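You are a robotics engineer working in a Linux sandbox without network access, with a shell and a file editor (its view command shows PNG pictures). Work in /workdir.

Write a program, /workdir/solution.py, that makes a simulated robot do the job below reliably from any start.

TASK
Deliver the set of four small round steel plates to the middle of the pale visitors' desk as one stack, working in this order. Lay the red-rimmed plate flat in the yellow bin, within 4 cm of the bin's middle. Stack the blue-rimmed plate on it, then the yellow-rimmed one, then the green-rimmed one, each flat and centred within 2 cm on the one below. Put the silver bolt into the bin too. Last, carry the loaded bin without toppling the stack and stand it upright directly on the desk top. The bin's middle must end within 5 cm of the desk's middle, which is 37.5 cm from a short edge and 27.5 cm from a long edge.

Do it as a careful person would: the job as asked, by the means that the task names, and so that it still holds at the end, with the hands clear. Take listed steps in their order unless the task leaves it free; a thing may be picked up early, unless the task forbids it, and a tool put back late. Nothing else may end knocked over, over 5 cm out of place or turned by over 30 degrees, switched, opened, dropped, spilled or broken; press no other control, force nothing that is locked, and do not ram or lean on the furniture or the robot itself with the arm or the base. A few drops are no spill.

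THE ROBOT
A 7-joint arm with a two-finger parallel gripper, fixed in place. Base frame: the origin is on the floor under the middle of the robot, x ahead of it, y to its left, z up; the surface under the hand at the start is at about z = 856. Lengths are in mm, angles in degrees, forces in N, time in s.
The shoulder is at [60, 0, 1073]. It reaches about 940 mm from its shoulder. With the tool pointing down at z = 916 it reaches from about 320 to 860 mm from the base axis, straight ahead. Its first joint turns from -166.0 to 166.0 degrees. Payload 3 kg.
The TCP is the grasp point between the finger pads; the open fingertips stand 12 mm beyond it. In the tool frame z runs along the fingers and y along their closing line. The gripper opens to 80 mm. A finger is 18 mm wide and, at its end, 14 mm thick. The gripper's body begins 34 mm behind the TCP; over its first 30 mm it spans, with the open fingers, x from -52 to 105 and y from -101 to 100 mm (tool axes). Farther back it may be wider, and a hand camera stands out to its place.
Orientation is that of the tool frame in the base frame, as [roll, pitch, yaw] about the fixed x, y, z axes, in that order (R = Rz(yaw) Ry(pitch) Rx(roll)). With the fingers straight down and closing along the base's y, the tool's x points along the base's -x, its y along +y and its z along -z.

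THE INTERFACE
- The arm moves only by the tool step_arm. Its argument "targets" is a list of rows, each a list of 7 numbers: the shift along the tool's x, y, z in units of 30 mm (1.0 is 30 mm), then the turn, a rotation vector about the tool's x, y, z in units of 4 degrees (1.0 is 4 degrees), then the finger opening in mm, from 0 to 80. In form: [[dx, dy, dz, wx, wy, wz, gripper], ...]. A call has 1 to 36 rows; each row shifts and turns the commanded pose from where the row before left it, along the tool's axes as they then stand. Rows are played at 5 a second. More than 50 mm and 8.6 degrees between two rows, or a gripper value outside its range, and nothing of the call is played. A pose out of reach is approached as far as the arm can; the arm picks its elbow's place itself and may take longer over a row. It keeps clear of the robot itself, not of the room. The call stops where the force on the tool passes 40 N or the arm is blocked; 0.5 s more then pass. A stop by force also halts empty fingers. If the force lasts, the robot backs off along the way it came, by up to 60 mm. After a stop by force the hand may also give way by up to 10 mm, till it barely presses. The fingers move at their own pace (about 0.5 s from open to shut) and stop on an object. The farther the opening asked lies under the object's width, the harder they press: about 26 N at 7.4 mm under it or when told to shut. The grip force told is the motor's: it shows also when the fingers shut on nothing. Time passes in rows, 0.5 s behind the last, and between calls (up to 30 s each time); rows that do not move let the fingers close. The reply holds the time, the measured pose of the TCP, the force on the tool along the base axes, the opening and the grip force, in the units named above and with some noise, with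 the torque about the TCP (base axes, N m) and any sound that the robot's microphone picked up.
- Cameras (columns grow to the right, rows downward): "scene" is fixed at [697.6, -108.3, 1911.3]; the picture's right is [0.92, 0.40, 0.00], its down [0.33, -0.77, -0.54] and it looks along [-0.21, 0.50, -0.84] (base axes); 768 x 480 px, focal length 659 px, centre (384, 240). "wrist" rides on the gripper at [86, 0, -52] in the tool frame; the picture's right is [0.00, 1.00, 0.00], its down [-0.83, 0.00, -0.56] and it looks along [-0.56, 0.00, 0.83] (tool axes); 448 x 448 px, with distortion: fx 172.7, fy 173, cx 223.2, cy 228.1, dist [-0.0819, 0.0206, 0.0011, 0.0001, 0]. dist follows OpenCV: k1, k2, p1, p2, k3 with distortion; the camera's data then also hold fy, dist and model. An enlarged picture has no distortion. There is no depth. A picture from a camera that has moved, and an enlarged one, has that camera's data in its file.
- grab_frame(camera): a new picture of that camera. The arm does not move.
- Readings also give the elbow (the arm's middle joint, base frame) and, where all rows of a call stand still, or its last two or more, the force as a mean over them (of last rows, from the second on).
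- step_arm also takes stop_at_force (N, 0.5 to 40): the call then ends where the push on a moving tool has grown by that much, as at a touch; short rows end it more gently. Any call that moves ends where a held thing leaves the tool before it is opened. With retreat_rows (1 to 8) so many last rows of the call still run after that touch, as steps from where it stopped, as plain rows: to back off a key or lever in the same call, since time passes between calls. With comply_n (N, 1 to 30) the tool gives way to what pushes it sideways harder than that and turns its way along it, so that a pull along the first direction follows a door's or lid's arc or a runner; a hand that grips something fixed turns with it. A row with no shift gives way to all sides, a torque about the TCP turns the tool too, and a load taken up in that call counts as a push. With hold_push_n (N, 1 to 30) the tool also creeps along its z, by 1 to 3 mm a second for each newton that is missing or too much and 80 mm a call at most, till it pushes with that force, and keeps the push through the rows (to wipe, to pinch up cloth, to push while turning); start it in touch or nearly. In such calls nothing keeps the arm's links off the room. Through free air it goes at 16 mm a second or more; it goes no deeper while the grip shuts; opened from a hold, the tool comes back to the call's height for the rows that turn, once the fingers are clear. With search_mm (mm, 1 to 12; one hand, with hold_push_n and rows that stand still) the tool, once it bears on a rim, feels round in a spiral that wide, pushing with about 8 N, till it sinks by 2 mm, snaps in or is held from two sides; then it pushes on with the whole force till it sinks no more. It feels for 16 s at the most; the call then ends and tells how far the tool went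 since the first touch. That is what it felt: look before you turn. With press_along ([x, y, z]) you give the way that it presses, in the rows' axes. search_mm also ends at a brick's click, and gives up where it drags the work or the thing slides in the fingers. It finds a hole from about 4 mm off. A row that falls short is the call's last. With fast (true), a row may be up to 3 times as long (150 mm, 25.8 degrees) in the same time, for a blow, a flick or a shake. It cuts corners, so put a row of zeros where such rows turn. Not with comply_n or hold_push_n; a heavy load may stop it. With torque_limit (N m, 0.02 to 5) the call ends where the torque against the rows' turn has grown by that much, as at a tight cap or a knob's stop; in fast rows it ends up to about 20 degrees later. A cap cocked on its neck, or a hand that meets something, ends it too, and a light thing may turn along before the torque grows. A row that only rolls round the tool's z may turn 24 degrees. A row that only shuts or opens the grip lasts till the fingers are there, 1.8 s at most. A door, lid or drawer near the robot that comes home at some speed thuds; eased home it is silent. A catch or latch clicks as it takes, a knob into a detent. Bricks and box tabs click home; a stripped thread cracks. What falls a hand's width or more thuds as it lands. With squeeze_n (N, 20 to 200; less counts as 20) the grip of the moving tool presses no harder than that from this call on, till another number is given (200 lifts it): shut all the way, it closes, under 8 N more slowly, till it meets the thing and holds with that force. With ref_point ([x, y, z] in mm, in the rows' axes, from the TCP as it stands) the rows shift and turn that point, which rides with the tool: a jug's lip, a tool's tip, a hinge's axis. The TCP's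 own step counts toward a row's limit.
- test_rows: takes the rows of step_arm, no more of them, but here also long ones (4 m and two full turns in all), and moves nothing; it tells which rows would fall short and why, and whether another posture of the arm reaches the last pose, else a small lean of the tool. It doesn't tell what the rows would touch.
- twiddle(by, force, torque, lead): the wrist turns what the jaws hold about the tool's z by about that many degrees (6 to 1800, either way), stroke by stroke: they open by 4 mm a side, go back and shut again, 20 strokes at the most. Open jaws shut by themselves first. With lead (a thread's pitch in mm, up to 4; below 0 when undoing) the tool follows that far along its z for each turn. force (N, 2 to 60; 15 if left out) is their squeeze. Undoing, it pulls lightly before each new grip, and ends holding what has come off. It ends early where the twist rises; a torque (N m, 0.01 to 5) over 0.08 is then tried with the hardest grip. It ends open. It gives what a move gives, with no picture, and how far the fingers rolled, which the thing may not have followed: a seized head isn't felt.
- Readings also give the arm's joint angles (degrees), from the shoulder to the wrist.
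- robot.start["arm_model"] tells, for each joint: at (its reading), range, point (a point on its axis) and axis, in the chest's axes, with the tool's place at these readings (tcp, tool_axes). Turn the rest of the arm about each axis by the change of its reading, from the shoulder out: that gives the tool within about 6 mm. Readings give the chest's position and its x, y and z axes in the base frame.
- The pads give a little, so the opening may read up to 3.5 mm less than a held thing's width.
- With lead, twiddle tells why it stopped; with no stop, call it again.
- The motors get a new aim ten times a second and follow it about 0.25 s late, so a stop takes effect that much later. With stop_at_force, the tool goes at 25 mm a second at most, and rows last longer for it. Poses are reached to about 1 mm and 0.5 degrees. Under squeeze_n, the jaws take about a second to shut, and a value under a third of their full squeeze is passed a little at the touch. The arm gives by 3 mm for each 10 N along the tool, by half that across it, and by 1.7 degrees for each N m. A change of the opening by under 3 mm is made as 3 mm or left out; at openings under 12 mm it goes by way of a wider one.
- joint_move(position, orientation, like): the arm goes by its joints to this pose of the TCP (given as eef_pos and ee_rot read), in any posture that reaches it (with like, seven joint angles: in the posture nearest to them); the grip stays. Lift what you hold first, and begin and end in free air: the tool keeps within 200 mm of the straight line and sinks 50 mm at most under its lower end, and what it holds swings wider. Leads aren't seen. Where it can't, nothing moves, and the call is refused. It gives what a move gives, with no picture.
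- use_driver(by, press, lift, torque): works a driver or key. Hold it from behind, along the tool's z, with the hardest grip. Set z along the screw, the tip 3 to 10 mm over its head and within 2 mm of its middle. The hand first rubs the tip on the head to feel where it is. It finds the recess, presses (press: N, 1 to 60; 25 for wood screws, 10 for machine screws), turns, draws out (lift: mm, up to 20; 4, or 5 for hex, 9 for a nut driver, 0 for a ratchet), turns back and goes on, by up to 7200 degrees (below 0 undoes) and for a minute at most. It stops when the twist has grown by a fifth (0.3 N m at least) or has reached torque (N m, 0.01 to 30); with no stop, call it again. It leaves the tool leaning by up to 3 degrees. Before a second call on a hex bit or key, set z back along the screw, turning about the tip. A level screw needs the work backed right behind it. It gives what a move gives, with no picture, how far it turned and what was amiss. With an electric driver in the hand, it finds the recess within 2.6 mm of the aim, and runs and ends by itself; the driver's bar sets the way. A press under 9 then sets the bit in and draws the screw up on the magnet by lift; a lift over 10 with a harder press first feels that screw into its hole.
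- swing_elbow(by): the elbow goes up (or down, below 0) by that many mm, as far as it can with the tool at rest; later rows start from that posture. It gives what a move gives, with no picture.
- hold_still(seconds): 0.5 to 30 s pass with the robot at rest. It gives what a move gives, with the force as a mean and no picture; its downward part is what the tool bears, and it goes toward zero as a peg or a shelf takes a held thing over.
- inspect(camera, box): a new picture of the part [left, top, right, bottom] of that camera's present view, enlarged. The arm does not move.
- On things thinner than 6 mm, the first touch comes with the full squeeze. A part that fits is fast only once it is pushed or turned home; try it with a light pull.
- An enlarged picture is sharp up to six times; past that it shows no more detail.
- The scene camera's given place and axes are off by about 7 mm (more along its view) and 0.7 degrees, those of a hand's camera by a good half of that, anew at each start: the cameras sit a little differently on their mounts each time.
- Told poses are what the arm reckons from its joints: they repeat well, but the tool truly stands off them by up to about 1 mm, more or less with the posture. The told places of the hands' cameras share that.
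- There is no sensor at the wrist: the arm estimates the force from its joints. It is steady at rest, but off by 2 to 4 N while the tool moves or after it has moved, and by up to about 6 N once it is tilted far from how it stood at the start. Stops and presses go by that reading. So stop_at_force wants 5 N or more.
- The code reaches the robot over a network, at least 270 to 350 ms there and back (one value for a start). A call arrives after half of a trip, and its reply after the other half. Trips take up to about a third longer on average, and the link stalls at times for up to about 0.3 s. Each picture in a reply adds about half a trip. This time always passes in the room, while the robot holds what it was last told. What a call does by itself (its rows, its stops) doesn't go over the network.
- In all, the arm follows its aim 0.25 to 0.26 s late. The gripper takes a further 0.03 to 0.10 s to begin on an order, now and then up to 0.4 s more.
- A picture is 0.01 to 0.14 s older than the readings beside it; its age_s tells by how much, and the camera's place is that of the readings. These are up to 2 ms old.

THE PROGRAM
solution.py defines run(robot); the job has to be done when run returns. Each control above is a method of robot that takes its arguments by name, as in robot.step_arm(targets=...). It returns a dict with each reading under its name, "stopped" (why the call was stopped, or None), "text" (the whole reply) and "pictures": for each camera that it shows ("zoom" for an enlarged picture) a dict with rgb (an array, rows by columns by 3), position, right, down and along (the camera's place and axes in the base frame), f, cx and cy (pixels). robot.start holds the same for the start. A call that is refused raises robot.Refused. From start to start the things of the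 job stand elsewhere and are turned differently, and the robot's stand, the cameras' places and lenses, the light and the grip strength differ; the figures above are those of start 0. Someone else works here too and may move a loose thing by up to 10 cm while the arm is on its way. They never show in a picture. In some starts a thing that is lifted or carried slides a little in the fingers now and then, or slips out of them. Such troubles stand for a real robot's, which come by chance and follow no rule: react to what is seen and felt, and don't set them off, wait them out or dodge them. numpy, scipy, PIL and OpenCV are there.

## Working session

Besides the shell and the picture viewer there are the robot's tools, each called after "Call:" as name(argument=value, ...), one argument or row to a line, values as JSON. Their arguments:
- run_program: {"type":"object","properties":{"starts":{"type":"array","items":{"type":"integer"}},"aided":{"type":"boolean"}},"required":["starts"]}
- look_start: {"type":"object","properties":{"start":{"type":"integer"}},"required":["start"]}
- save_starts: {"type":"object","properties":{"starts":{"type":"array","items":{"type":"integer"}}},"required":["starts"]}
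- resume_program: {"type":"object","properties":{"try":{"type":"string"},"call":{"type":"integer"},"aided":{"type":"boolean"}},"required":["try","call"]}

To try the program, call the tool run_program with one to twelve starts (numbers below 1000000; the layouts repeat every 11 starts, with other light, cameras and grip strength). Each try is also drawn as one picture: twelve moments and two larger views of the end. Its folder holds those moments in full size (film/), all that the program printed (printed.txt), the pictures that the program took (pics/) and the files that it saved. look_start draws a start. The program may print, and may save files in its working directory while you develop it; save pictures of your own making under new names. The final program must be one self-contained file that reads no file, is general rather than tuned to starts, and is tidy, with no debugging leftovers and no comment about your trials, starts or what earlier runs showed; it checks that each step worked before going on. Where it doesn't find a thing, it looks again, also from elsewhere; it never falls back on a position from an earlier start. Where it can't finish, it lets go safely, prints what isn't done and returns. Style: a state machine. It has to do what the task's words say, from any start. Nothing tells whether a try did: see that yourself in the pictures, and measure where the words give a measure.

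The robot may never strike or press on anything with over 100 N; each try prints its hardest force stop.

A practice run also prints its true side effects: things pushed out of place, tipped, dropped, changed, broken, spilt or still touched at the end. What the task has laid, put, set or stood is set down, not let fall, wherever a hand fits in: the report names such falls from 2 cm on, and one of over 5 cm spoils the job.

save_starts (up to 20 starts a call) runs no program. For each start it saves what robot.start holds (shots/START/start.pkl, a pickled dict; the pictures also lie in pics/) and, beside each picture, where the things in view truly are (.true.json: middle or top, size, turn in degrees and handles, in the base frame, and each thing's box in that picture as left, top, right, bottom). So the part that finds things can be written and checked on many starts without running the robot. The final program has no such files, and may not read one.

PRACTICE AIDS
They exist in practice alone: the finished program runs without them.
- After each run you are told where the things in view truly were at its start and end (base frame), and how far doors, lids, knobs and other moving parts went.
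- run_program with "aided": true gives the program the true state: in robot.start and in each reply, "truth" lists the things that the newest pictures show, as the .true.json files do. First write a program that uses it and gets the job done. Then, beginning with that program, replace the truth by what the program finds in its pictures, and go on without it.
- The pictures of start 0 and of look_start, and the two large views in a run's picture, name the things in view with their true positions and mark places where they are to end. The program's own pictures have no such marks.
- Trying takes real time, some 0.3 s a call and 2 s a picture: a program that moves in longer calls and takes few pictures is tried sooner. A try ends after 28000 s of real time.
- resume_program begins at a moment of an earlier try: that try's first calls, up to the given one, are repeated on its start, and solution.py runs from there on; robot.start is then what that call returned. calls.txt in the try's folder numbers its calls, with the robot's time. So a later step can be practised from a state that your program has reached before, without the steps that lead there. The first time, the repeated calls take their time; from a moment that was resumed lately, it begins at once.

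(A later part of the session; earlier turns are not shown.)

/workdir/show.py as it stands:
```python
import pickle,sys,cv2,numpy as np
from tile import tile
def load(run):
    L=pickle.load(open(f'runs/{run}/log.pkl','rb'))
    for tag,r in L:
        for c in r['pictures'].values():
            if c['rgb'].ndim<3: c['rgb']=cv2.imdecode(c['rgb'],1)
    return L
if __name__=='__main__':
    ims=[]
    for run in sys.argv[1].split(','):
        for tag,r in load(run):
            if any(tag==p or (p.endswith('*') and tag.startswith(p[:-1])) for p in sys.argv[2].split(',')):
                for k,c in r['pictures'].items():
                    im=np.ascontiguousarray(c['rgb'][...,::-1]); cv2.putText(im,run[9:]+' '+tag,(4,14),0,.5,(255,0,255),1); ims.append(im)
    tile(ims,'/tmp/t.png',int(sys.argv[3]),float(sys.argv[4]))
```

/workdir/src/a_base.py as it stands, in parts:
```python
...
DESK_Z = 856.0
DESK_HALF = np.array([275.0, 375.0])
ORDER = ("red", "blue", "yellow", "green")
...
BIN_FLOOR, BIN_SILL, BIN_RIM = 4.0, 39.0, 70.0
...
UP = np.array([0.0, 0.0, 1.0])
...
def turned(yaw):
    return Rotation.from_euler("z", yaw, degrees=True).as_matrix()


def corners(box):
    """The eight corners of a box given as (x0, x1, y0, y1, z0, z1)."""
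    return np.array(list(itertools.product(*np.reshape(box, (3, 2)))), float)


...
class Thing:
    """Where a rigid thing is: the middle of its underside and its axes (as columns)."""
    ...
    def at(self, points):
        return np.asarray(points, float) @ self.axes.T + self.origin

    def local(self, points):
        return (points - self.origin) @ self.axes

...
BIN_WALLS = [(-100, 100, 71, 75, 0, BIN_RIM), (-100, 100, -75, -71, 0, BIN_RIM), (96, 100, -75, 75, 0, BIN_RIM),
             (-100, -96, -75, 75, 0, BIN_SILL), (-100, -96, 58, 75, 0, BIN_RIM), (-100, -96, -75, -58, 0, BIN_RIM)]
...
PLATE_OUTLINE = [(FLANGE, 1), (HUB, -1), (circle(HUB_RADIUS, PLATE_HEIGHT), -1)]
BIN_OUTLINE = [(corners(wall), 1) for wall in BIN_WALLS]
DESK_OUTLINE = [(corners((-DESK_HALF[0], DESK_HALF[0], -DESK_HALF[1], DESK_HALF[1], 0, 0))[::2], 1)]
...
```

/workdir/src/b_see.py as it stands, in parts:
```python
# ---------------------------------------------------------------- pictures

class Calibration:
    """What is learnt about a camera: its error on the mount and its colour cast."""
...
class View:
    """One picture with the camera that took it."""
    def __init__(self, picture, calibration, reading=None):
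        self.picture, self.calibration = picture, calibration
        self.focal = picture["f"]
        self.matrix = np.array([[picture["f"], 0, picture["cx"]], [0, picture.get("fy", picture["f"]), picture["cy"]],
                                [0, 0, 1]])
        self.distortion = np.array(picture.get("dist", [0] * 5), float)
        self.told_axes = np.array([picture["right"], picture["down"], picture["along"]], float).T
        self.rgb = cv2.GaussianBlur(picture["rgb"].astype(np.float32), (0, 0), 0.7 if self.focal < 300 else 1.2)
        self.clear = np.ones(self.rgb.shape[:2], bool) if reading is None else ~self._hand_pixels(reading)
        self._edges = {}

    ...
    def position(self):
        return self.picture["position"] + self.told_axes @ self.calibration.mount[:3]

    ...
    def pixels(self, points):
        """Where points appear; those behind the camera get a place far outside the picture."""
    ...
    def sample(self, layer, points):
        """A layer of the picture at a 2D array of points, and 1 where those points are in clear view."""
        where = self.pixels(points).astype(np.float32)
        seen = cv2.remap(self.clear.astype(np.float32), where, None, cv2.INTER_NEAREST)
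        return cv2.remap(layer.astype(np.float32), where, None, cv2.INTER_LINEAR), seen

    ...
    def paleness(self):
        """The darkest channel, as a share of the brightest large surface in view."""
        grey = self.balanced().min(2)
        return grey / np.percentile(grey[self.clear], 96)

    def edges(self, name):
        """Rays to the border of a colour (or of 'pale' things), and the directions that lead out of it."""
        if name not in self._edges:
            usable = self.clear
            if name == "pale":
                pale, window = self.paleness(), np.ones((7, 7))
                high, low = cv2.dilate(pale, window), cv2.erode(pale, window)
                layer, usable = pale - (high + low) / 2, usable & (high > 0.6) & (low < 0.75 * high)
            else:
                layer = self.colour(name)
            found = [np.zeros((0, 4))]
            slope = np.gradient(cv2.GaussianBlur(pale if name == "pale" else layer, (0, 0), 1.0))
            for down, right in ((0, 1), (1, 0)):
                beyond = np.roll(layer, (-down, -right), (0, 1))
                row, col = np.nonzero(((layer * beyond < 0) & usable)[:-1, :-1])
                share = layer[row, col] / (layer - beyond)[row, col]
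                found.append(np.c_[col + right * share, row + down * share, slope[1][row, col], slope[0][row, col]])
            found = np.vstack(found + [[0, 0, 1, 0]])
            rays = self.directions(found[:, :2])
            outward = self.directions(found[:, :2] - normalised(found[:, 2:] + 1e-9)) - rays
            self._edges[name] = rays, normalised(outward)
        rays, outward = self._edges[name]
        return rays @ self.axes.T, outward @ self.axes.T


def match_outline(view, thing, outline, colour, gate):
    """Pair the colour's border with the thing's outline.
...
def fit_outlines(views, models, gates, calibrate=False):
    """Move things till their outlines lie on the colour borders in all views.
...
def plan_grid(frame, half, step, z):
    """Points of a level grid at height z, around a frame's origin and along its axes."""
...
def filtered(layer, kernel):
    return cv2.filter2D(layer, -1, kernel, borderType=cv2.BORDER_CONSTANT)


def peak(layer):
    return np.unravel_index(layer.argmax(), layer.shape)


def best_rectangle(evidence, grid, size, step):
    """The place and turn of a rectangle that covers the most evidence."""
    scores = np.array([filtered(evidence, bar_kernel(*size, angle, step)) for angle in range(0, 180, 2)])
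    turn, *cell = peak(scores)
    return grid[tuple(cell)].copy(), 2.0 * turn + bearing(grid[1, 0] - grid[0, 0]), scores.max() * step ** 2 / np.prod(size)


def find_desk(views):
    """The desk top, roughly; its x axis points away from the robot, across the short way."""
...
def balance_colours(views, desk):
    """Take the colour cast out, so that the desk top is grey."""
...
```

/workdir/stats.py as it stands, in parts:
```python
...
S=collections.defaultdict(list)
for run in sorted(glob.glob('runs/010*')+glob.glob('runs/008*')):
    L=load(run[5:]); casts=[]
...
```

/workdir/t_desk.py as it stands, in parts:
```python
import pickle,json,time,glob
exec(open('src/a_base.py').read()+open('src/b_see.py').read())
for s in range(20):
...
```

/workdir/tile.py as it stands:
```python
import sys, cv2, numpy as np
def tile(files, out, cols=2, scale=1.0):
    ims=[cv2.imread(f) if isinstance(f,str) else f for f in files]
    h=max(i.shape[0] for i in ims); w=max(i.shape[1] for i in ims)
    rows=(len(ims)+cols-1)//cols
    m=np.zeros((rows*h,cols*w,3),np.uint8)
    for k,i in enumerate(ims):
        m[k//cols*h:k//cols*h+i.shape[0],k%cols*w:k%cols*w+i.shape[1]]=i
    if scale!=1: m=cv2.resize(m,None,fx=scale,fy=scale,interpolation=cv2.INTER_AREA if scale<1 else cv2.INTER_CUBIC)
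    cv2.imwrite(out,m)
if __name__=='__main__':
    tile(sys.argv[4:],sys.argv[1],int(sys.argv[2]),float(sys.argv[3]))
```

```bash
cd /workdir; cat > src/c_find.py <<'E'


# ---------------------------------------------------------------- finding things

ON_LEVEL = np.array([20, 20, 0, 0, 0, 0.0])
ANYHOW = np.array([20, 20, 10, 25, 25, 0.0])


def support(views, thing, outline, colour):
    """How many of the outline's edges lie on the colour's border, in each view."""
    return np.array([len(set(match_outline(view, thing, outline, colour, 1.0)[3])) for view in views])


def ring_kernel(inner, outer, step):
    x, y = np.mgrid[-44:45:step, -44:45:step]
    ring = ((np.hypot(x, y) >= inner) & (np.hypot(x, y) <= outer)).astype(np.float32)
    return ring / ring.sum()


def plate_guesses(views, colour, frame, half, levels, count=3):
    """The likeliest places for a ring of that colour round a hub without it."""
    kernel = ring_kernel(20, 28, 2) - ring_kernel(0, 14, 2) - 0.3 * ring_kernel(36, 44, 2)
    grids = np.array([plan_grid(frame, half, 2, level + 7) for level in levels])
    scores = np.zeros(grids.shape[:3], np.float32)
    for view in views:
        mask = view.colour(colour) > 0
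        for score, grid in zip(scores, grids):
            score += np.maximum(filtered(np.prod(view.sample(mask, grid), 0), kernel), -0.1)
    guesses = []
    while len(guesses) < count and scores.max() > 0.12:
        guesses.append(grids[peak(scores)] - 7 * UP)
        scores[np.linalg.norm((grids - guesses[-1])[..., :2], axis=-1) < 25] = 0
    return guesses


def fit_plate(views, colour, guess, freedom):
    plate = replace(guess)
    fit_outlines(views, [(plate, PLATE_OUTLINE, colour, ON_LEVEL)], (9, 6, 4))
    fit_outlines(views, [(plate, PLATE_OUTLINE, colour, freedom)], (5, 4, 3, 2, 2, 1.5, 1.5))
    return plate, support(views, plate, PLATE_OUTLINE, colour)


def find_bin(views, desk):
    grid = plan_grid(desk, DESK_HALF + 60, 6, DESK_Z + 40)
    yellow, seen = np.sum([(np.prod(s, 0), s[1]) for s in (v.sample(v.colour("yellow") > 0, grid) for v in views)], 0)
    origin, yaw, score = best_rectangle((yellow / np.maximum(seen, 1)) ** 2 - 0.5, grid, (200, 150), 6)
    if score < 0.1:
        return None
    fits = [fit_bin(views, Thing(origin - 30 * UP, turned(yaw + turn))) for turn in (0, 90, 180, 270)]
    return fits


def fit_bin(views, guess, freedom=(20, 20, 10, 2, 2, 10)):
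    tray = replace(guess)
    fit_outlines(views, [(tray, BIN_OUTLINE, "yellow", np.array(freedom))], (20, 15, 10, 8, 5, 4, 3, 2, 2))
    return tray, np.array([len(match_outline(view, tray, BIN_OUTLINE, "yellow", 1.5)[0]) for view in views])
E
cat > dev.py <<'E'
import pickle,json,time,glob,sys
from show import load
from tile import tile
exec(open('src/a_base.py').read()+open('src/b_see.py').read()+open('src/c_find.py').read())
np.set_printoptions(suppress=True,linewidth=200,precision=1)
RUNS=sorted([r[5:] for r in glob.glob('runs/008*')+glob.glob('runs/010*')],key=lambda r:int(r.split('start')[1]))
def mk(r,cal): return View(list(r['pictures'].values())[0],cal,r['read'])
def draw(view,items,scale=2):
    im=cv2.resize(np.ascontiguousarray(view.picture['rgb'][...,::-1]),None,fx=scale,fy=scale,interpolation=cv2.INTER_CUBIC)
    for thing,outline,colour in items:
        rays,_=view.edges(colour); uv=view.pixels(view.position+rays*100)
        for u,v in ((uv+.5)*scale-.5).round().astype(int):
            if 0<=u<im.shape[1] and 0<=v<im.shape[0]: im[v,u]=(255,0,255)
        for part,sg in outline:
            h=thing.at(part)-view.position; ring=cv2.convexHull((h[:,:2]/-h[:,2:]).astype(np.float32),returnPoints=False)[:,0]; P=thing.at(part)[ring]
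            for A,B in zip(P,np.roll(P,-1,0)):
                uv=view.pixels(np.linspace(A,B,int(np.linalg.norm(A-B)/5)+2)); cv2.polylines(im,[(((uv+.5)*scale-.5)*16).astype(np.int32)],False,(255,255,0),1,cv2.LINE_AA,4)
    return im
def survey(L):
    cal=Calibration(); S=[r for t,r in L if t.startswith('survey')]; V=[mk(r,cal) for r in S]
    desk=find_desk(V); balance_colours(V,desk)
    fit_outlines(V,[(desk,DESK_OUTLINE,'pale',np.array([30,30,0,0,0,5.]))],(30,20,12,8,5))
    plates=[]
    for c in ORDER:
        f=[fit_plate(V,c,Thing(g,np.eye(3)),ON_LEVEL) for g in plate_guesses(V,c,desk,DESK_HALF,[DESK_Z])]
        plates.append(sorted(f,key=lambda x:-x[1].sum()))
    fit_outlines(V,[(desk,DESK_OUTLINE,'pale',np.array([30,30,0,0,0,5.]))]+[(p[0][0],PLATE_OUTLINE,c,ON_LEVEL) for p,c in zip(plates,ORDER)],(8,6,4,3,2,2),True)
    return cal,S,V,desk,plates
E
cat > t1.py <<'E'
from dev import *
import dev
for run in RUNS:
    L=load(run); t0=time.time(); cal,S,V,desk,plates=survey(L); T=S[-1]['T']; t1=time.time()
    bins=find_bin(V,desk); b=max(bins,key=lambda x:x[1].sum())[0]; tb=T['worn end mill bin']
    print(run[9:],'mount',cal.mount[:3],np.degrees(cal.mount[3:]),'desk',(desk.origin-T['visitor counter']['top'])[:2],round(desk.yaw-26,1),'pl',*[(p[0][0].origin-d['centre'])[:2] for p,d in zip(plates,S[-1]['discs'])],round(t1-t0,1),round(time.time()-t1,1))
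    print('    sup',[[int(x[1].sum()) for x in p] for p in plates],'bin',b.at([0,0,35])-tb['centre'],round(b.yaw,1),round(b.tilt,1),[int(x[1].sum()) for x in bins])
    if run==sys.argv[1]: tile([draw(v,[(b,BIN_OUTLINE,'yellow'),(desk,DESK_OUTLINE,'pale')]+[(p[0][0],PLATE_OUTLINE,c) for p,c in zip(plates,ORDER)]) for v in V],'/tmp/t.png',2)
E
python3 t1.py 010_start12
```

```text
0 mount [-0.8 -0.4  5.5] [ 0.   0.2 -0.2] desk [3.9 2.1] 0.2 pl [0.2 0.2] [0.1 0.2] [ 0.3 -0.5] [-0.3 -1.3] 2.2 0.5
    sup [[134, 16, 12], [151, 20, 15], [134, 11, 5], [182, 18, 13]] bin [-0.3  0.5  1.8] 45.0 1.4 [1506, 602, 1177, 473]
1 mount [ 2.7  2.6 -5.6] [ 0.1 -0.4  0.3] desk [ 5.4 -0.1] -0.1 pl [ 0.7 -1.3] [ 0.3 -3.4] [ 0.4 -0.9] [-1.1 -3. ] 2.1 0.5
    sup [[128, 17, 13], [133, 20, 19], [119, 15, 10], [139, 24, 19]] bin [ 0.2 -2.3  1.8] 44.8 1.7 [1515, 419, 1266, 389]
2 mount [-1.1 -1.8 -0.9] [0.2 0.1 0.3] desk [5.6 1.4] 0.2 pl [ 0.9 -0.2] [ 0.7 -1. ] [ 0.7 -0.5] [ 0.8 -0.7] 2.2 0.5
    sup [[117, 24, 23], [115, 23, 20], [137, 21, 17], [127, 21, 17]] bin [-0.3 -0.5  0.3] 44.7 4.4 [1456, 522, 1227, 505]
3 mount [-3.5  2.4 -3.5] [-0.2  0.1  0.1] desk [6.3 1.9] 0.3 pl [ 1.5 -0.6] [ 1.2 -0.1] [ 1.7 -0.8] [ 1.4 -1.8] 2.1 0.5
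    sup [[108, 23, 19], [122, 21, 16], [129, 17, 15], [133, 18, 17]] bin [1.5 0.6 2.9] 45.1 2.6 [1483, 481, 1235, 408]
4 mount [ 3.6 -1.1  0.6] [-0.3 -0.1  0.4] desk [3.5 3.2] -0.1 pl [-1.2  1.1] [-1.7  0.9] [-1.7  2.2] [-2.6  0.6] 2.1 0.5
    sup [[144, 22, 20], [137, 18, 11], [123, 27, 26], [138, 16, 10]] bin [-1.8 -0.1  2. ] 44.8 1.7 [1570, 610, 1203, 510]
5 mount [ 7.6  2.3 -3.4] [-0.3  0.2  0.2] desk [5.4 1.6] -0.1 pl [ 0.3 -0.7] [-0.5 -1.6] [-0.7 -0.8] [-1.8 -1.6] 2.1 0.5
    sup [[85, 62, 9], [75, 11, 10], [88, 20, 19], [57, 14, 8]] bin [ 0.1 -0.5  1.9] 44.8 1.5 [1464, 388, 1151, 397]
6 mount [-0.4  2.7 -0.2] [-0.1 -0.  -0. ] desk [4.3 4. ] 0.2 pl [0.1 1.1] [-0.2  1.8] [-0.2  1. ] [0.2 1.4] 2.1 0.5
    sup [[127, 17, 12], [106, 15, 14], [128, 30, 24], [129, 17, 15]] bin [-0.2  1.4  1.8] 45.1 1.6 [1594, 543, 1222, 401]
7 mount [3.7 1.6 0.4] [-0.1 -0.3  0.3] desk [ 4.9 -0.2] -0.1 pl [-0.6 -1. ] [ 1.2 -1.4] [-0.6 -1.6] [-2.1 -2.5] 2.1 0.5
    sup [[155, 22, 19], [129, 18, 16], [132, 32, 31], [166, 16, 14]] bin [-0.3 -3.   1.7] 44.7 2.9 [1502, 606, 1085, 537]
8 mount [0.1 0.6 2.1] [-0.2  0.1  0.5] desk [4.2 3. ] -0.1 pl [-0.6  0.1] [ 0.2 -0.2] [-0.9  1.7] [-1.7 -0.6] 2.1 0.5
    sup [[149, 28, 13], [94, 10, 7], [121, 22, 17], [159, 17, 12]] bin [-1.4  0.3  1.3] 44.3 4.0 [1493, 499, 1241, 418]
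9 mount [3.3 1.9 1.4] [0.4 0.3 0.2] desk [4.  1.5] 0.0 pl [-0.4 -1.7] [-1.7 -1.1] [-1.3 -0.5] [-1.9 -1. ] 2.2 0.5
    sup [[95, 28, 17], [94, 16, 15], [90, 19, 15], [95, 21, 10]] bin [-0.8 -1.6 -0.1] 45.2 4.7 [1470, 693, 1154, 602]
10 mount [ 5.6  2.5 -2.4] [ 0.1 -0.1  0.1] desk [4.  2.3] -0.1 pl [0.4 0.9] [-1.8  0.1] [-2.5  0.9] [-2.  -0.9] 2.4 0.4
    sup [[94, 17, 16], [100, 21, 19], [105, 23, 19], [106, 25, 23]] bin [-1.6  0.4  2.2] 44.8 1.3 [1473, 544, 1199, 447]
11 mount [ 2.1 -1.9  0.4] [ 0.8 -0.1  0.2] desk [4.8 3.3] 0.2 pl [0.5 1.5] [0.4 0.7] [0.1 0.8] [-0.5  0.2] 2.1 0.5
    sup [[80, 27, 25], [75, 22, 22], [73, 35, 16], [81, 17, 16]] bin [-0.6  1.8  2.3] 45.1 1.4 [1492, 414, 1213, 442]
12 mount [-4.8  3.3 -5.1] [-0.2 -0.1  0.4] desk [5.4 3. ] 0.1 pl [0.5 1.1] [0.2 1. ] [0.3 1.8] [0.2 0.1] 2.0 0.5
    sup [[81, 14, 13], [80, 17, 15], [74, 32, 17], [91, 17, 14]] bin [-0.4  2.1  1.9] 45.0 1.3 [1441, 389, 1137, 384]
13 mount [ 1.  -0.3 -5.1] [-0.   0.2 -0. ] desk [4.3 1.3] 0.1 pl [-0.4 -0.8] [-0.2 -1.8] [-0.8 -0.5] [-0.7 -0.8] 2.1 0.5
    sup [[140, 26, 18], [128, 20, 12], [126, 25, 15], [139, 18, 17]] bin [-0.7 -1.3  0.2] 45.1 3.8 [1529, 472, 1262, 494]
14 mount [ -2.    3.8 -11. ] [-0.3  0.   0.4] desk [3.8 1.9] 0.2 pl [-0.2 -0.5] [-1.  -0.2] [-1.  -0.1] [-0.7 -1.9] 2.1 0.5
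    sup [[104, 28, 21], [97, 20, 14], [86, 17, 11], [98, 16, 12]] bin [-1.3  0.3  2. ] 44.7 3.4 [1447, 459, 1227, 390]
```

View /tmp/t.png

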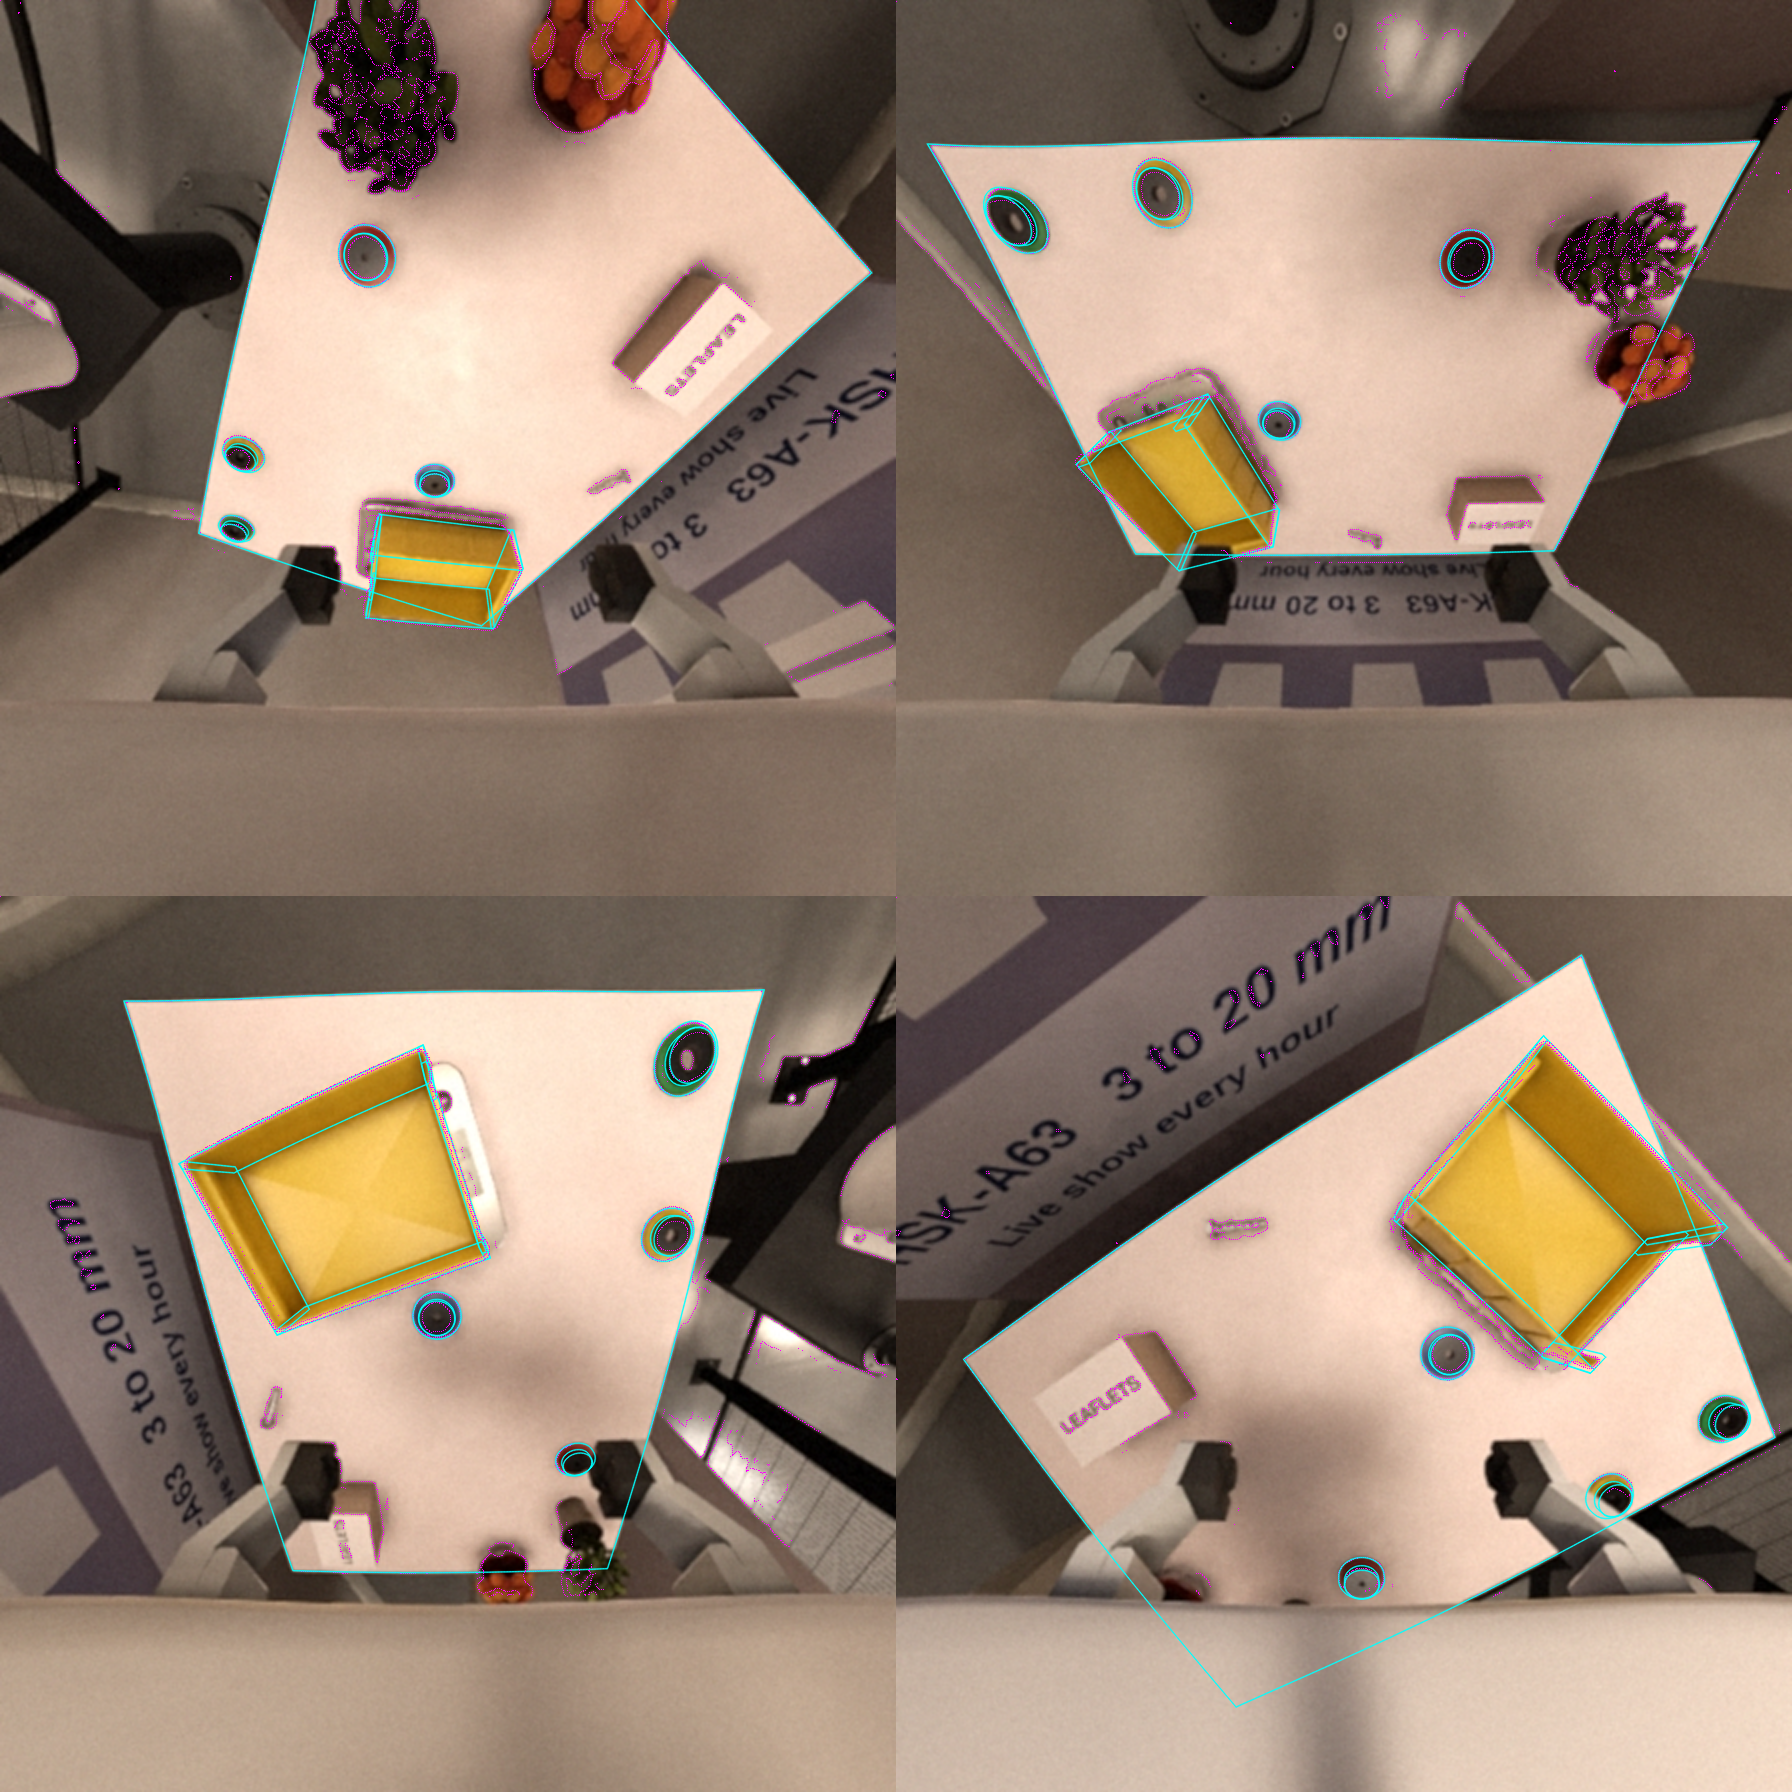

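```bash
cd /workdir; cat > t2.py <<'E'
from dev import *
import collections
E=collections.defaultdict(list); B=collections.defaultdict(list); D=collections.defaultdict(list)
for run in RUNS:
    L=load(run); cal,S,V,desk,plates=survey(L); own=cal.mount.copy()
    ent=[(t,r,mk(r,cal)) for t,r in L if 'read' in r]
    errs=collections.defaultdict(list)
    for t,r,v in ent:
        for p in ('hover','near','down'):
            if t[:-1]==p:
                k=int(t[-1]); c=np.array(r['discs'][k]['centre'])-[0,0,6]
                if c[2]>858: continue
                f,s=fit_plate([v],ORDER[k],Thing(c+[3,-2,0],np.eye(3)),ON_LEVEL); R=Rotation.from_euler('xyz',r['read']['ee_rot'],degrees=True).as_matrix()
                g,s2=fit_plate([v],ORDER[k],Thing(c+[3,-2,0],np.eye(3)),ANYHOW)
                errs[p].append(np.r_[((f.origin-c)@R)[:2],s,g.origin[2]-856,g.tilt]); E[p].append(errs[p][-1])
    print(run[9:],'mount',own[:3],*[(p,np.median(errs[p],0)) for p in errs])
    for t,r,v in ent:
        if t.startswith(('survey','front','loaded','placed')) and 'zoom' not in t:
            tb=r['T']['worn end mill bin']; b=Thing(np.array(tb['centre'])-[0,0,35.4],turned(tb['yaw']+90))
            gaps,n,pts,num=match_outline(v,b,BIN_OUTLINE,'yellow',5); loc=b.local(pts+v.position); mm=gaps*np.linalg.norm(pts,axis=1); nl=n@b.axes
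            for l,m,q in zip(loc,mm,nl):
                key=tuple(int(round(x)) if any(abs(x-y)<.01 for y in ys) else None for x,ys in zip(l,[(-100,-96,96,100),(-75,-71,-58,58,71,75),(0,39,70)]))
                B[key].append(np.r_[m,q])
        if t.startswith('survey'):
            d=Thing(np.array(r['T']['visitor counter']['top']),turned(26.)); gaps,n,pts,num=match_outline(v,d,DESK_OUTLINE,'pale',12)
            for k in set(num):
                m=num==k; ray=pts[m]+gaps[m,None]*np.linalg.norm(pts[m],axis=1)[:,None]*n[m]; P=d.local(v.position+ray*((856-v.position[2])/ray[:,2:])); ax=np.argmin(P[:,:2].std(0)); D[(ax,np.sign(P[:,ax].mean()))].append(np.median(P[:,ax]))
for p in E: print(p,len(E[p]),np.percentile(E[p],[0,5,50,95,100],axis=0).T.tolist() and np.percentile(E[p],[0,5,50,95,100],axis=0).T)
for k in sorted(B,key=str):
    if len(B[k])>400: print(k,len(B[k]),np.percentile(np.array(B[k])[:,0],[10,50,90]),np.mean(B[k],0)[1:])
for k in D: print(k,np.percentile(D[k],[10,50,90]))
E
python3 t2.py
```

```text
0 mount [-0.8 -0.4  5.5] ('hover', array([ 0.1,  0.2, 63. ,  4. ,  2.7])) ('near', array([-0.2,  0.5, 51.5,  1.3,  3.8]))
1 mount [ 2.7  2.6 -5.6] ('hover', array([-1.1, -0.2, 61.5, -2.7,  5. ])) ('near', array([-1.1, -0.3, 47.5, -2.9,  2.4]))
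2 mount [-1.1 -1.8 -0.9] ('hover', array([-1.1,  0.3, 67. ,  0.3,  3.9])) ('near', array([-1.7,  0.6, 51. ,  0.6,  1.3]))
3 mount [-3.5  2.4 -3.5] ('hover', array([-1.3,  1.1, 66. ,  2.7,  3.3])) ('near', array([-1.6,  1. , 56. ,  2.3,  2.6])) ('down', array([-2.3,  1.1, 40. ,  0.3,  2.2]))
4 mount [ 3.6 -1.1  0.6] ('hover', array([ 1.1,  1.2, 64.5,  2.8,  2.3])) ('near', array([ 0.6,  1.4, 54.5,  0.5,  2.3])) ('down', array([-0.2,  1.2, 38.5, -0.2,  1.9]))
5 mount [ 7.6  2.3 -3.4] ('hover', array([-0.4, -0.5, 66. ,  3.2,  3.1])) ('near', array([-0.2, -0.9, 52. , -0.4,  1.8])) ('down', array([-1. , -1.5, 43. , -0.7,  3.4]))
6 mount [-0.4  2.7 -0.2] ('hover', array([ 0.7,  1.5, 62. ,  2.4,  3.3])) ('near', array([ 0.5,  1.3, 54. ,  0.3,  3. ])) ('down', array([-0.4,  1.4, 41. , -0.1,  2.2]))
7 mount [3.7 1.6 0.4] ('hover', array([-0.6,  0.5, 66. ,  1.9,  4. ])) ('near', array([-0. ,  0.8, 54. ,  0.9,  3. ])) ('down', array([-1. ,  1.2, 43. ,  0.2,  2. ]))
8 mount [0.1 0.6 2.1] ('hover', array([ 0.4,  1.4, 66. , -0.5,  2.1])) ('near', array([ 0.1,  1.4, 52. , -2. ,  1.6])) ('down', array([-0.7,  1.3, 39. , -0.4,  2.9]))
9 mount [3.3 1.9 1.4] ('hover', array([-0.1,  0.9, 53. ,  3.2,  2.4]))
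10 mount [ 5.6  2.5 -2.4] ('hover', array([ 0.4,  0.5, 58. ,  1. ,  3.5])) ('near', array([ 0.6,  0.4, 52.5, -0.9,  1.6])) ('down', array([-0.6,  0.3, 37.5, -0.1,  2.5]))
11 mount [ 2.1 -1.9  0.4] ('hover', array([ 0.5,  0.7, 66. , -0.1,  3.2])) ('near', array([ 0.5,  1.1, 52. , -2.6,  2.1])) ('down', array([-0.5,  0.8, 37. ,  0.1,  2.5]))
12 mount [-4.8  3.3 -5.1] ('hover', array([ 0.3,  1.4, 65.5, -0.4,  3.2])) ('near', array([-0.1,  1.3, 50.5, -1.1,  3.3])) ('down', array([-0.8,  1.3, 36.5,  0.1,  3.2]))
13 mount [ 1.  -0.3 -5.1] ('hover', array([-0.5,  0.1, 60. ,  2. ,  3.7])) ('near', array([-1.2,  0.3, 50. ,  1.3,  2.2])) ('down', array([-2. ,  0.3, 38. , -0.4,  3.1]))
14 mount [ -2.    3.8 -11. ] ('hover', array([-0. , -0.2, 65. ,  3. ,  2.8])) ('near', array([-0.4, -0.3, 54. ,  2.4,  2.5])) ('down', array([-1.7, -0.2, 39. ,  0.3,  3.5]))
hover 72 [[ -2.   -1.4  -0.2   1.2   1.7]
 [ -1.   -0.6   0.5   1.6   2.3]
 [ 40.   46.1  66.   68.5  71. ]
 [-13.3  -6.4   1.9   8.2  10.2]
 [  0.6   1.1   3.3   6.4   7.7]]
near 71 [[-2.3 -1.8 -0.4  0.8  1.2]
 [-1.4 -0.6  0.8  1.6  2.2]
 [40.  45.5 52.  56.5 59. ]
 [-4.3 -3.4  0.4  3.   4. ]
 [ 0.1  0.6  2.2  5.6  6.2]]
down 56 [[-3.9 -3.  -1.   0.4  1.3]
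 [-1.8 -0.9  0.8  1.7  2.2]
 [12.  30.2 39.  44.  53. ]
 [-2.4 -1.6 -0.1  2.1 19.5]
 [ 0.4  0.8  2.4  6.8 11.4]]
(-100, -58, None) 664 [-2.2  0.4  5.1] [-0.9  0.4  0. ]
(-100, -75, None) 2204 [-4.3 -2.8  1.5] [-0.8 -0.5  0. ]
(-100, 75, None) 6330 [-4.  -2.9 -1.4] [-0.5  0.8  0. ]
(-100, None, 0) 5122 [-4.   0.2  3.3] [-1.   0.  -0.3]
(-100, None, 39) 9977 [-1.2 -0.   2.5] [-0.9  0.   0.4]
(-100, None, 70) 2121 [-1.2 -0.1  2.9] [-0.8  0.   0.5]
(100, -75, None) 1184 [-4.7 -2.7 -0.8] [ 0.4 -0.8  0. ]
(100, 75, None) 5604 [-4.8 -3.2 -1.4] [0.3 0.9 0. ]
(100, None, 70) 24113 [0.  1.7 2.9] [ 0.6 -0.   0.7]
(None, -75, 0) 2476 [-4.1 -2.5 -0.6] [ 0.  -1.  -0.2]
(None, -75, 70) 20158 [-0.4  1.6  3.6] [-0.  -0.7  0.6]
(None, 71, 70) 1966 [-0.6  1.6  2.8] [ 0.  -0.9  0.4]
(None, 75, 0) 16200 [-2.4  1.   4.8] [ 0.   1.  -0.2]
(None, 75, 70) 10586 [-0.4  1.1  2.4] [0.  0.9 0.4]
(np.int64(1), np.float64(-1.0)) [-377.2 -375.3 -373.5]
(np.int64(0), np.float64(-1.0)) [-271.  -270.1 -268.4]
(np.int64(0), np.float64(1.0)) [278.7 279.9 281.5]
(np.int64(1), np.float64(1.0)) [372.3 374.9 376.3]
```

```bash
cd /workdir; python3 - <<'E'
s=open('src/b_see.py').read()
s=s.replace('''        self.matrix = np.array([[picture["f"], 0, picture["cx"]], [0, picture.get("fy", picture["f"]), picture["cy"]],
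                                [0, 0, 1]])''','''        self.matrix = np.array([[picture["f"], 0, picture["cx"] - 0.5],
                                [0, picture.get("fy", picture["f"]), picture["cy"] - 0.5], [0, 0, 1]])''')
old=s[s.index("            usable = self.clear\n"):s.index("            for down, right in")]
s=s.replace(old,'''            layer = self.paleness() if name == "pale" else self.colour(name)
            high, low = cv2.dilate(layer, np.ones((5, 5))), cv2.erode(layer, np.ones((5, 5)))
            usable = self.clear & ((high > 0.6) & (low < 0.8 * high) if name == "pale" else (high > 3) & (low < 0))
            slope = np.gradient(cv2.GaussianBlur(layer, (0, 0), 1.0))
            layer, found = layer - (high + low) / 2, []
''')
open('src/b_see.py','w').write(s)
s=open('src/a_base.py').read()
s=s.replace('''BIN_OUTLINE = [(corners(wall), 1) for wall in BIN_WALLS]''','''BIN_OUTLINE = [(np.array([(x, y, z) for x, y in path for z in (15, top)], float), 1) for path, top in (
    ([(-100, 61), (-100, 70), (-95, 75), (95, 75), (100, 70)], BIN_RIM),
    ([(-100, -61), (-100, -70), (-95, -75), (95, -75), (100, -70)], BIN_RIM),
    ([(95, 75), (100, 70), (100, -70), (95, -75)], BIN_RIM), ([(-100, 70), (-100, -70)], BIN_SILL))]''')
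open('src/a_base.py','w').write(s)
s=open('t2.py').read()
s=s.replace("[(-100,-96,96,100),(-75,-71,-58,58,71,75),(0,39,70)]","[(-100,-95,95,100),(-75,-70,-61,61,70,75),(15,39,70)]")
open('t2.py','w').write(s)
E
python3 t1.py 010_start12; python3 t2.py | tail -n +16
```

```text
0 mount [-1.6 -0.8  5.9] [ 0.2  0.1 -0.2] desk [4.  1.9] 0.2 pl [0.  0.2] [ 0.5 -0. ] [-0.5 -0. ] [-0.6 -0.6] 1.9 0.4
    sup [[180, 22, 19], [173, 25, 15], [174, 23, 16], [180, 18, 14]] bin [ 0.6 -0.9 -2.6] 45.0 0.7 [1393, 431, 1196, 436]
1 mount [ 2.4  1.5 -5.6] [ 0.1 -0.5  0.2] desk [ 5.5 -0.3] -0.0 pl [ 0.2 -1.1] [ 0.5 -3. ] [ 0.  -1.1] [-0.9 -3.5] 1.9 0.3
    sup [[158, 21, 14], [173, 20, 19], [150, 22, 13], [160, 21, 16]] bin [ 1.2 -3.4 -3.1] 44.6 1.2 [1351, 391, 1128, 454]
2 mount [-1.9 -2.5 -0.9] [0.3 0.  0.2] desk [5.6 1.2] 0.3 pl [ 1.1 -0.2] [ 1.1 -1.3] [ 1.3 -0.8] [ 1.  -0.3] 1.9 0.3
    sup [[125, 33, 19], [125, 21, 21], [123, 19, 18], [114, 22, 22]] bin [ 2.2 -2.8 -6.7] 45.5 6.2 [1387, 619, 1283, 565]
3 mount [-4.3  1.6 -3.3] [-0.1  0.1  0.2] desk [6.3 1.9] 0.3 pl [ 1.3 -0.6] [1.5 0.1] [ 1.7 -0.9] [ 1.2 -2.3] 1.9 0.4
    sup [[125, 20, 18], [110, 22, 13], [114, 26, 25], [157, 16, 12]] bin [ 4.6 -2.8 -7.7] 45.4 6.6 [1380, 547, 1277, 658]
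4 mount [ 2.9 -2.2  0.6] [-0.2 -0.1  0.2] desk [3.6 3. ] 0.0 pl [-0.7  1.1] [-1.3  1. ] [-1.7  1.7] [-1.6  0.1] 1.8 0.4
    sup [[185, 20, 18], [168, 21, 17], [147, 28, 23], [195, 23, 15]] bin [-0.6 -0.5 -1.5] 45.1 0.5 [1536, 551, 1151, 634]
5 mount [ 6.9  0.9 -3.4] [-0.3  0.2 -0. ] desk [5.5 1.2] 0.2 pl [ 0.1 -0.9] [ 0.4 -1.8] [ 0.6 -1.1] [ 0.  -2.7] 1.9 0.4
    sup [[77, 16, 11], [66, 10, 7], [92, 21, 19], [68, 20, 10]] bin [ 1.4 -1.2 -2.2] 44.9 1.2 [1422, 391, 1161, 468]
6 mount [-1.9  2.4  0.1] [ 0.  -0.  -0.2] desk [4.4 3.7] 0.4 pl [0.5 0.2] [-0.9  1.3] [0.9 0.4] [0.8 1.4] 1.9 0.4
    sup [[147, 19, 13], [152, 21, 20], [167, 25, 16], [130, 19, 15]] bin [ 1.9 -0.2 -5.5] 45.4 4.1 [1457, 508, 1148, 425]
7 mount [ 3.1 -0.1  0.4] [-0.2 -0.3  0.4] desk [ 5.  -0.3] -0.2 pl [-0.5 -1. ] [ 1.  -1.2] [-1.1 -1. ] [-2.  -2.7] 1.9 0.4
    sup [[204, 26, 23], [210, 27, 19], [195, 27, 27], [206, 24, 16]] bin [ 0.5 -3.5 -1.8] 44.7 1.0 [1450, 500, 1054, 637]
8 mount [-1.3 -0.3  2.1] [-0.1  0.1  0.3] desk [4.3 2.8] 0.1 pl [-0.3  0.1] [0.2 0.3] [-0.2  0.8] [-0.6 -0.3] 2.0 0.4
    sup [[206, 25, 23], [178, 16, 11], [168, 23, 23], [193, 20, 16]] bin [ 1.4 -1.1 -1.5] 45.2 0.5 [1477, 564, 1211, 609]
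9 mount [2.9 1.1 1.6] [0.5 0.2 0.3] desk [4.1 1.5] 0.0 pl [-0.3 -1.5] [-1.4 -0.9] [-1.5 -0.8] [-1.6 -0.8] 1.9 0.4
    sup [[125, 17, 16], [108, 19, 19], [125, 24, 22], [88, 18, 17]] bin [ 0.1 -3.  -2. ] 45.4 0.4 [1355, 607, 1111, 530]
10 mount [ 4.7  2.  -2.2] [ 0.2 -0.1  0. ] desk [4.1 2. ] 0.0 pl [0.1 1. ] [-1.3  0.3] [-2.1  0.1] [-1.3 -0.5] 1.9 0.4
    sup [[136, 19, 15], [121, 24, 24], [155, 26, 19], [147, 24, 12]] bin [-0.6 -0.7 -2.1] 44.8 0.9 [1398, 431, 1169, 413]
11 mount [ 1.1 -2.8  0.6] [ 0.9 -0.1  0.1] desk [4.9 3. ] 0.3 pl [-0.   0.8] [0.5 0.9] [0.1 0.5] [-0.1  0.6] 1.9 0.4
    sup [[72, 26, 22], [69, 22, 15], [84, 14, 11], [84, 16, 11]] bin [ 0.6  0.8 -2.1] 45.1 1.1 [1470, 381, 1209, 378]
12 mount [-5.4  2.7 -4.9] [-0.1 -0.2  0.4] desk [5.5 2.8] 0.1 pl [0.4 1.2] [0.5 1.1] [-0.2  1.7] [ 0.1 -0.4] 1.9 0.4
    sup [[83, 14, 14], [70, 17, 13], [76, 18, 16], [92, 19, 17]] bin [ 0.5  0.7 -2.5] 44.9 0.7 [1355, 393, 1130, 455]
13 mount [ 0.3 -0.8 -5. ] [ 0.   0.2 -0.1] desk [4.3 1.2] 0.2 pl [ 0.  -0.6] [ 0.1 -1.5] [-0.2 -1.3] [-0.5 -0.4] 1.9 0.4
    sup [[188, 19, 14], [193, 19, 19], [188, 19, 19], [159, 16, 15]] bin [ 0.9 -2.9 -3.7] 45.2 2.0 [1438, 471, 1211, 479]
14 mount [ -2.7   2.7 -10.9] [-0.3 -0.   0.5] desk [3.9 1.9] 0.1 pl [-0.5 -0.4] [-0.7 -0.1] [-0.9 -0. ] [-1.1 -2.1] 1.9 0.4
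    sup [[115, 17, 16], [124, 18, 16], [99, 22, 22], [118, 14, 9]] bin [ 1.  -2.4 -5.6] 45.2 4.5 [1394, 509, 1228, 594]
hover 72 [[ -2.1  -1.5  -0.1   1.5   2.2]
 [ -1.   -0.9   0.3   1.3   2.1]
 [ 55.   61.5  67.   69.   71. ]
 [-10.1  -6.6  -4.1  -1.4  -0.9]
 [  1.    2.2   4.4   9.6  11.6]]
near 71 [[-2.4 -1.9 -0.3  1.1  1.9]
 [-1.4 -1.   0.3  1.1  1.4]
 [47.  49.5 54.  59.5 60. ]
 [-4.9 -4.2 -2.5 -1.4 -1.2]
 [ 0.2  0.2  1.   2.7  4.4]]
down 56 [[-5.1 -2.2 -0.3  1.1  1.4]
 [-1.8 -1.1  0.3  1.2  1.4]
 [15.  33.  41.  47.2 52. ]
 [-2.5 -2.1 -1.3 -0.4  2.5]
 [ 0.1  0.2  0.7  3.6  5.1]]
(-100, -61, None) 836 [-3.1 -0.7  1. ] [-0.9  0.3  0. ]
(-100, -70, None) 2935 [-3.  -1.   0.9] [-0.8 -0.6  0. ]
(-100, 70, None) 3005 [-2.4 -0.7  1. ] [-0.7  0.7  0. ]
(-100, None, 15) 4751 [-3.3 -1.4  3.5] [-1.   0.  -0.3]
(-100, None, 39) 10171 [-1.7 -0.7  1.2] [-0.9  0.   0.4]
(-100, None, 70) 1314 [-1.2 -0.4  0.9] [-0.8  0.   0.5]
(-95, 75, None) 2952 [-2.6 -0.8  0.4] [-0.4  0.9  0. ]
(100, -70, None) 412 [-2.8 -0.2  1. ] [1. 0. 0.]
(100, 70, None) 543 [-4.7 -2.8 -0.5] [1.  0.2 0. ]
(100, None, 70) 21792 [-1.4  0.1  1. ] [ 0.6 -0.   0.7]
(95, -75, None) 1004 [-3.2 -1.3  0.4] [ 0.2 -1.   0. ]
(95, 75, None) 5787 [-3.6 -1.8 -0. ] [0.2 1.  0. ]
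(None, -75, 15) 2702 [-1.   0.6  2.6] [ 0.  -1.  -0.3]
(None, -75, 70) 16982 [-1.3 -0.   1.2] [ 0.  -0.8  0.6]
(None, 75, 15) 10665 [-2.   2.2  4.3] [-0.   1.  -0.2]
(None, 75, 70) 10348 [-1.9 -0.4  0.6] [-0.   0.9  0.4]
(None, None, 15) 508 [-3.4  0.1  4.8] [-0.1  0.1 -0.4]
(None, None, 70) 5317 [-2.5 -0.3  1.3] [-0.1 -0.3  0.4]
(np.int64(1), np.float64(-1.0)) [-377.3 -375.3 -374.1]
(np.int64(0), np.float64(-1.0)) [-270.9 -270.  -268.2]
(np.int64(0), np.float64(1.0)) [278.8 279.9 281.5]
(np.int64(1), np.float64(1.0)) [372.4 374.8 376.2]
```

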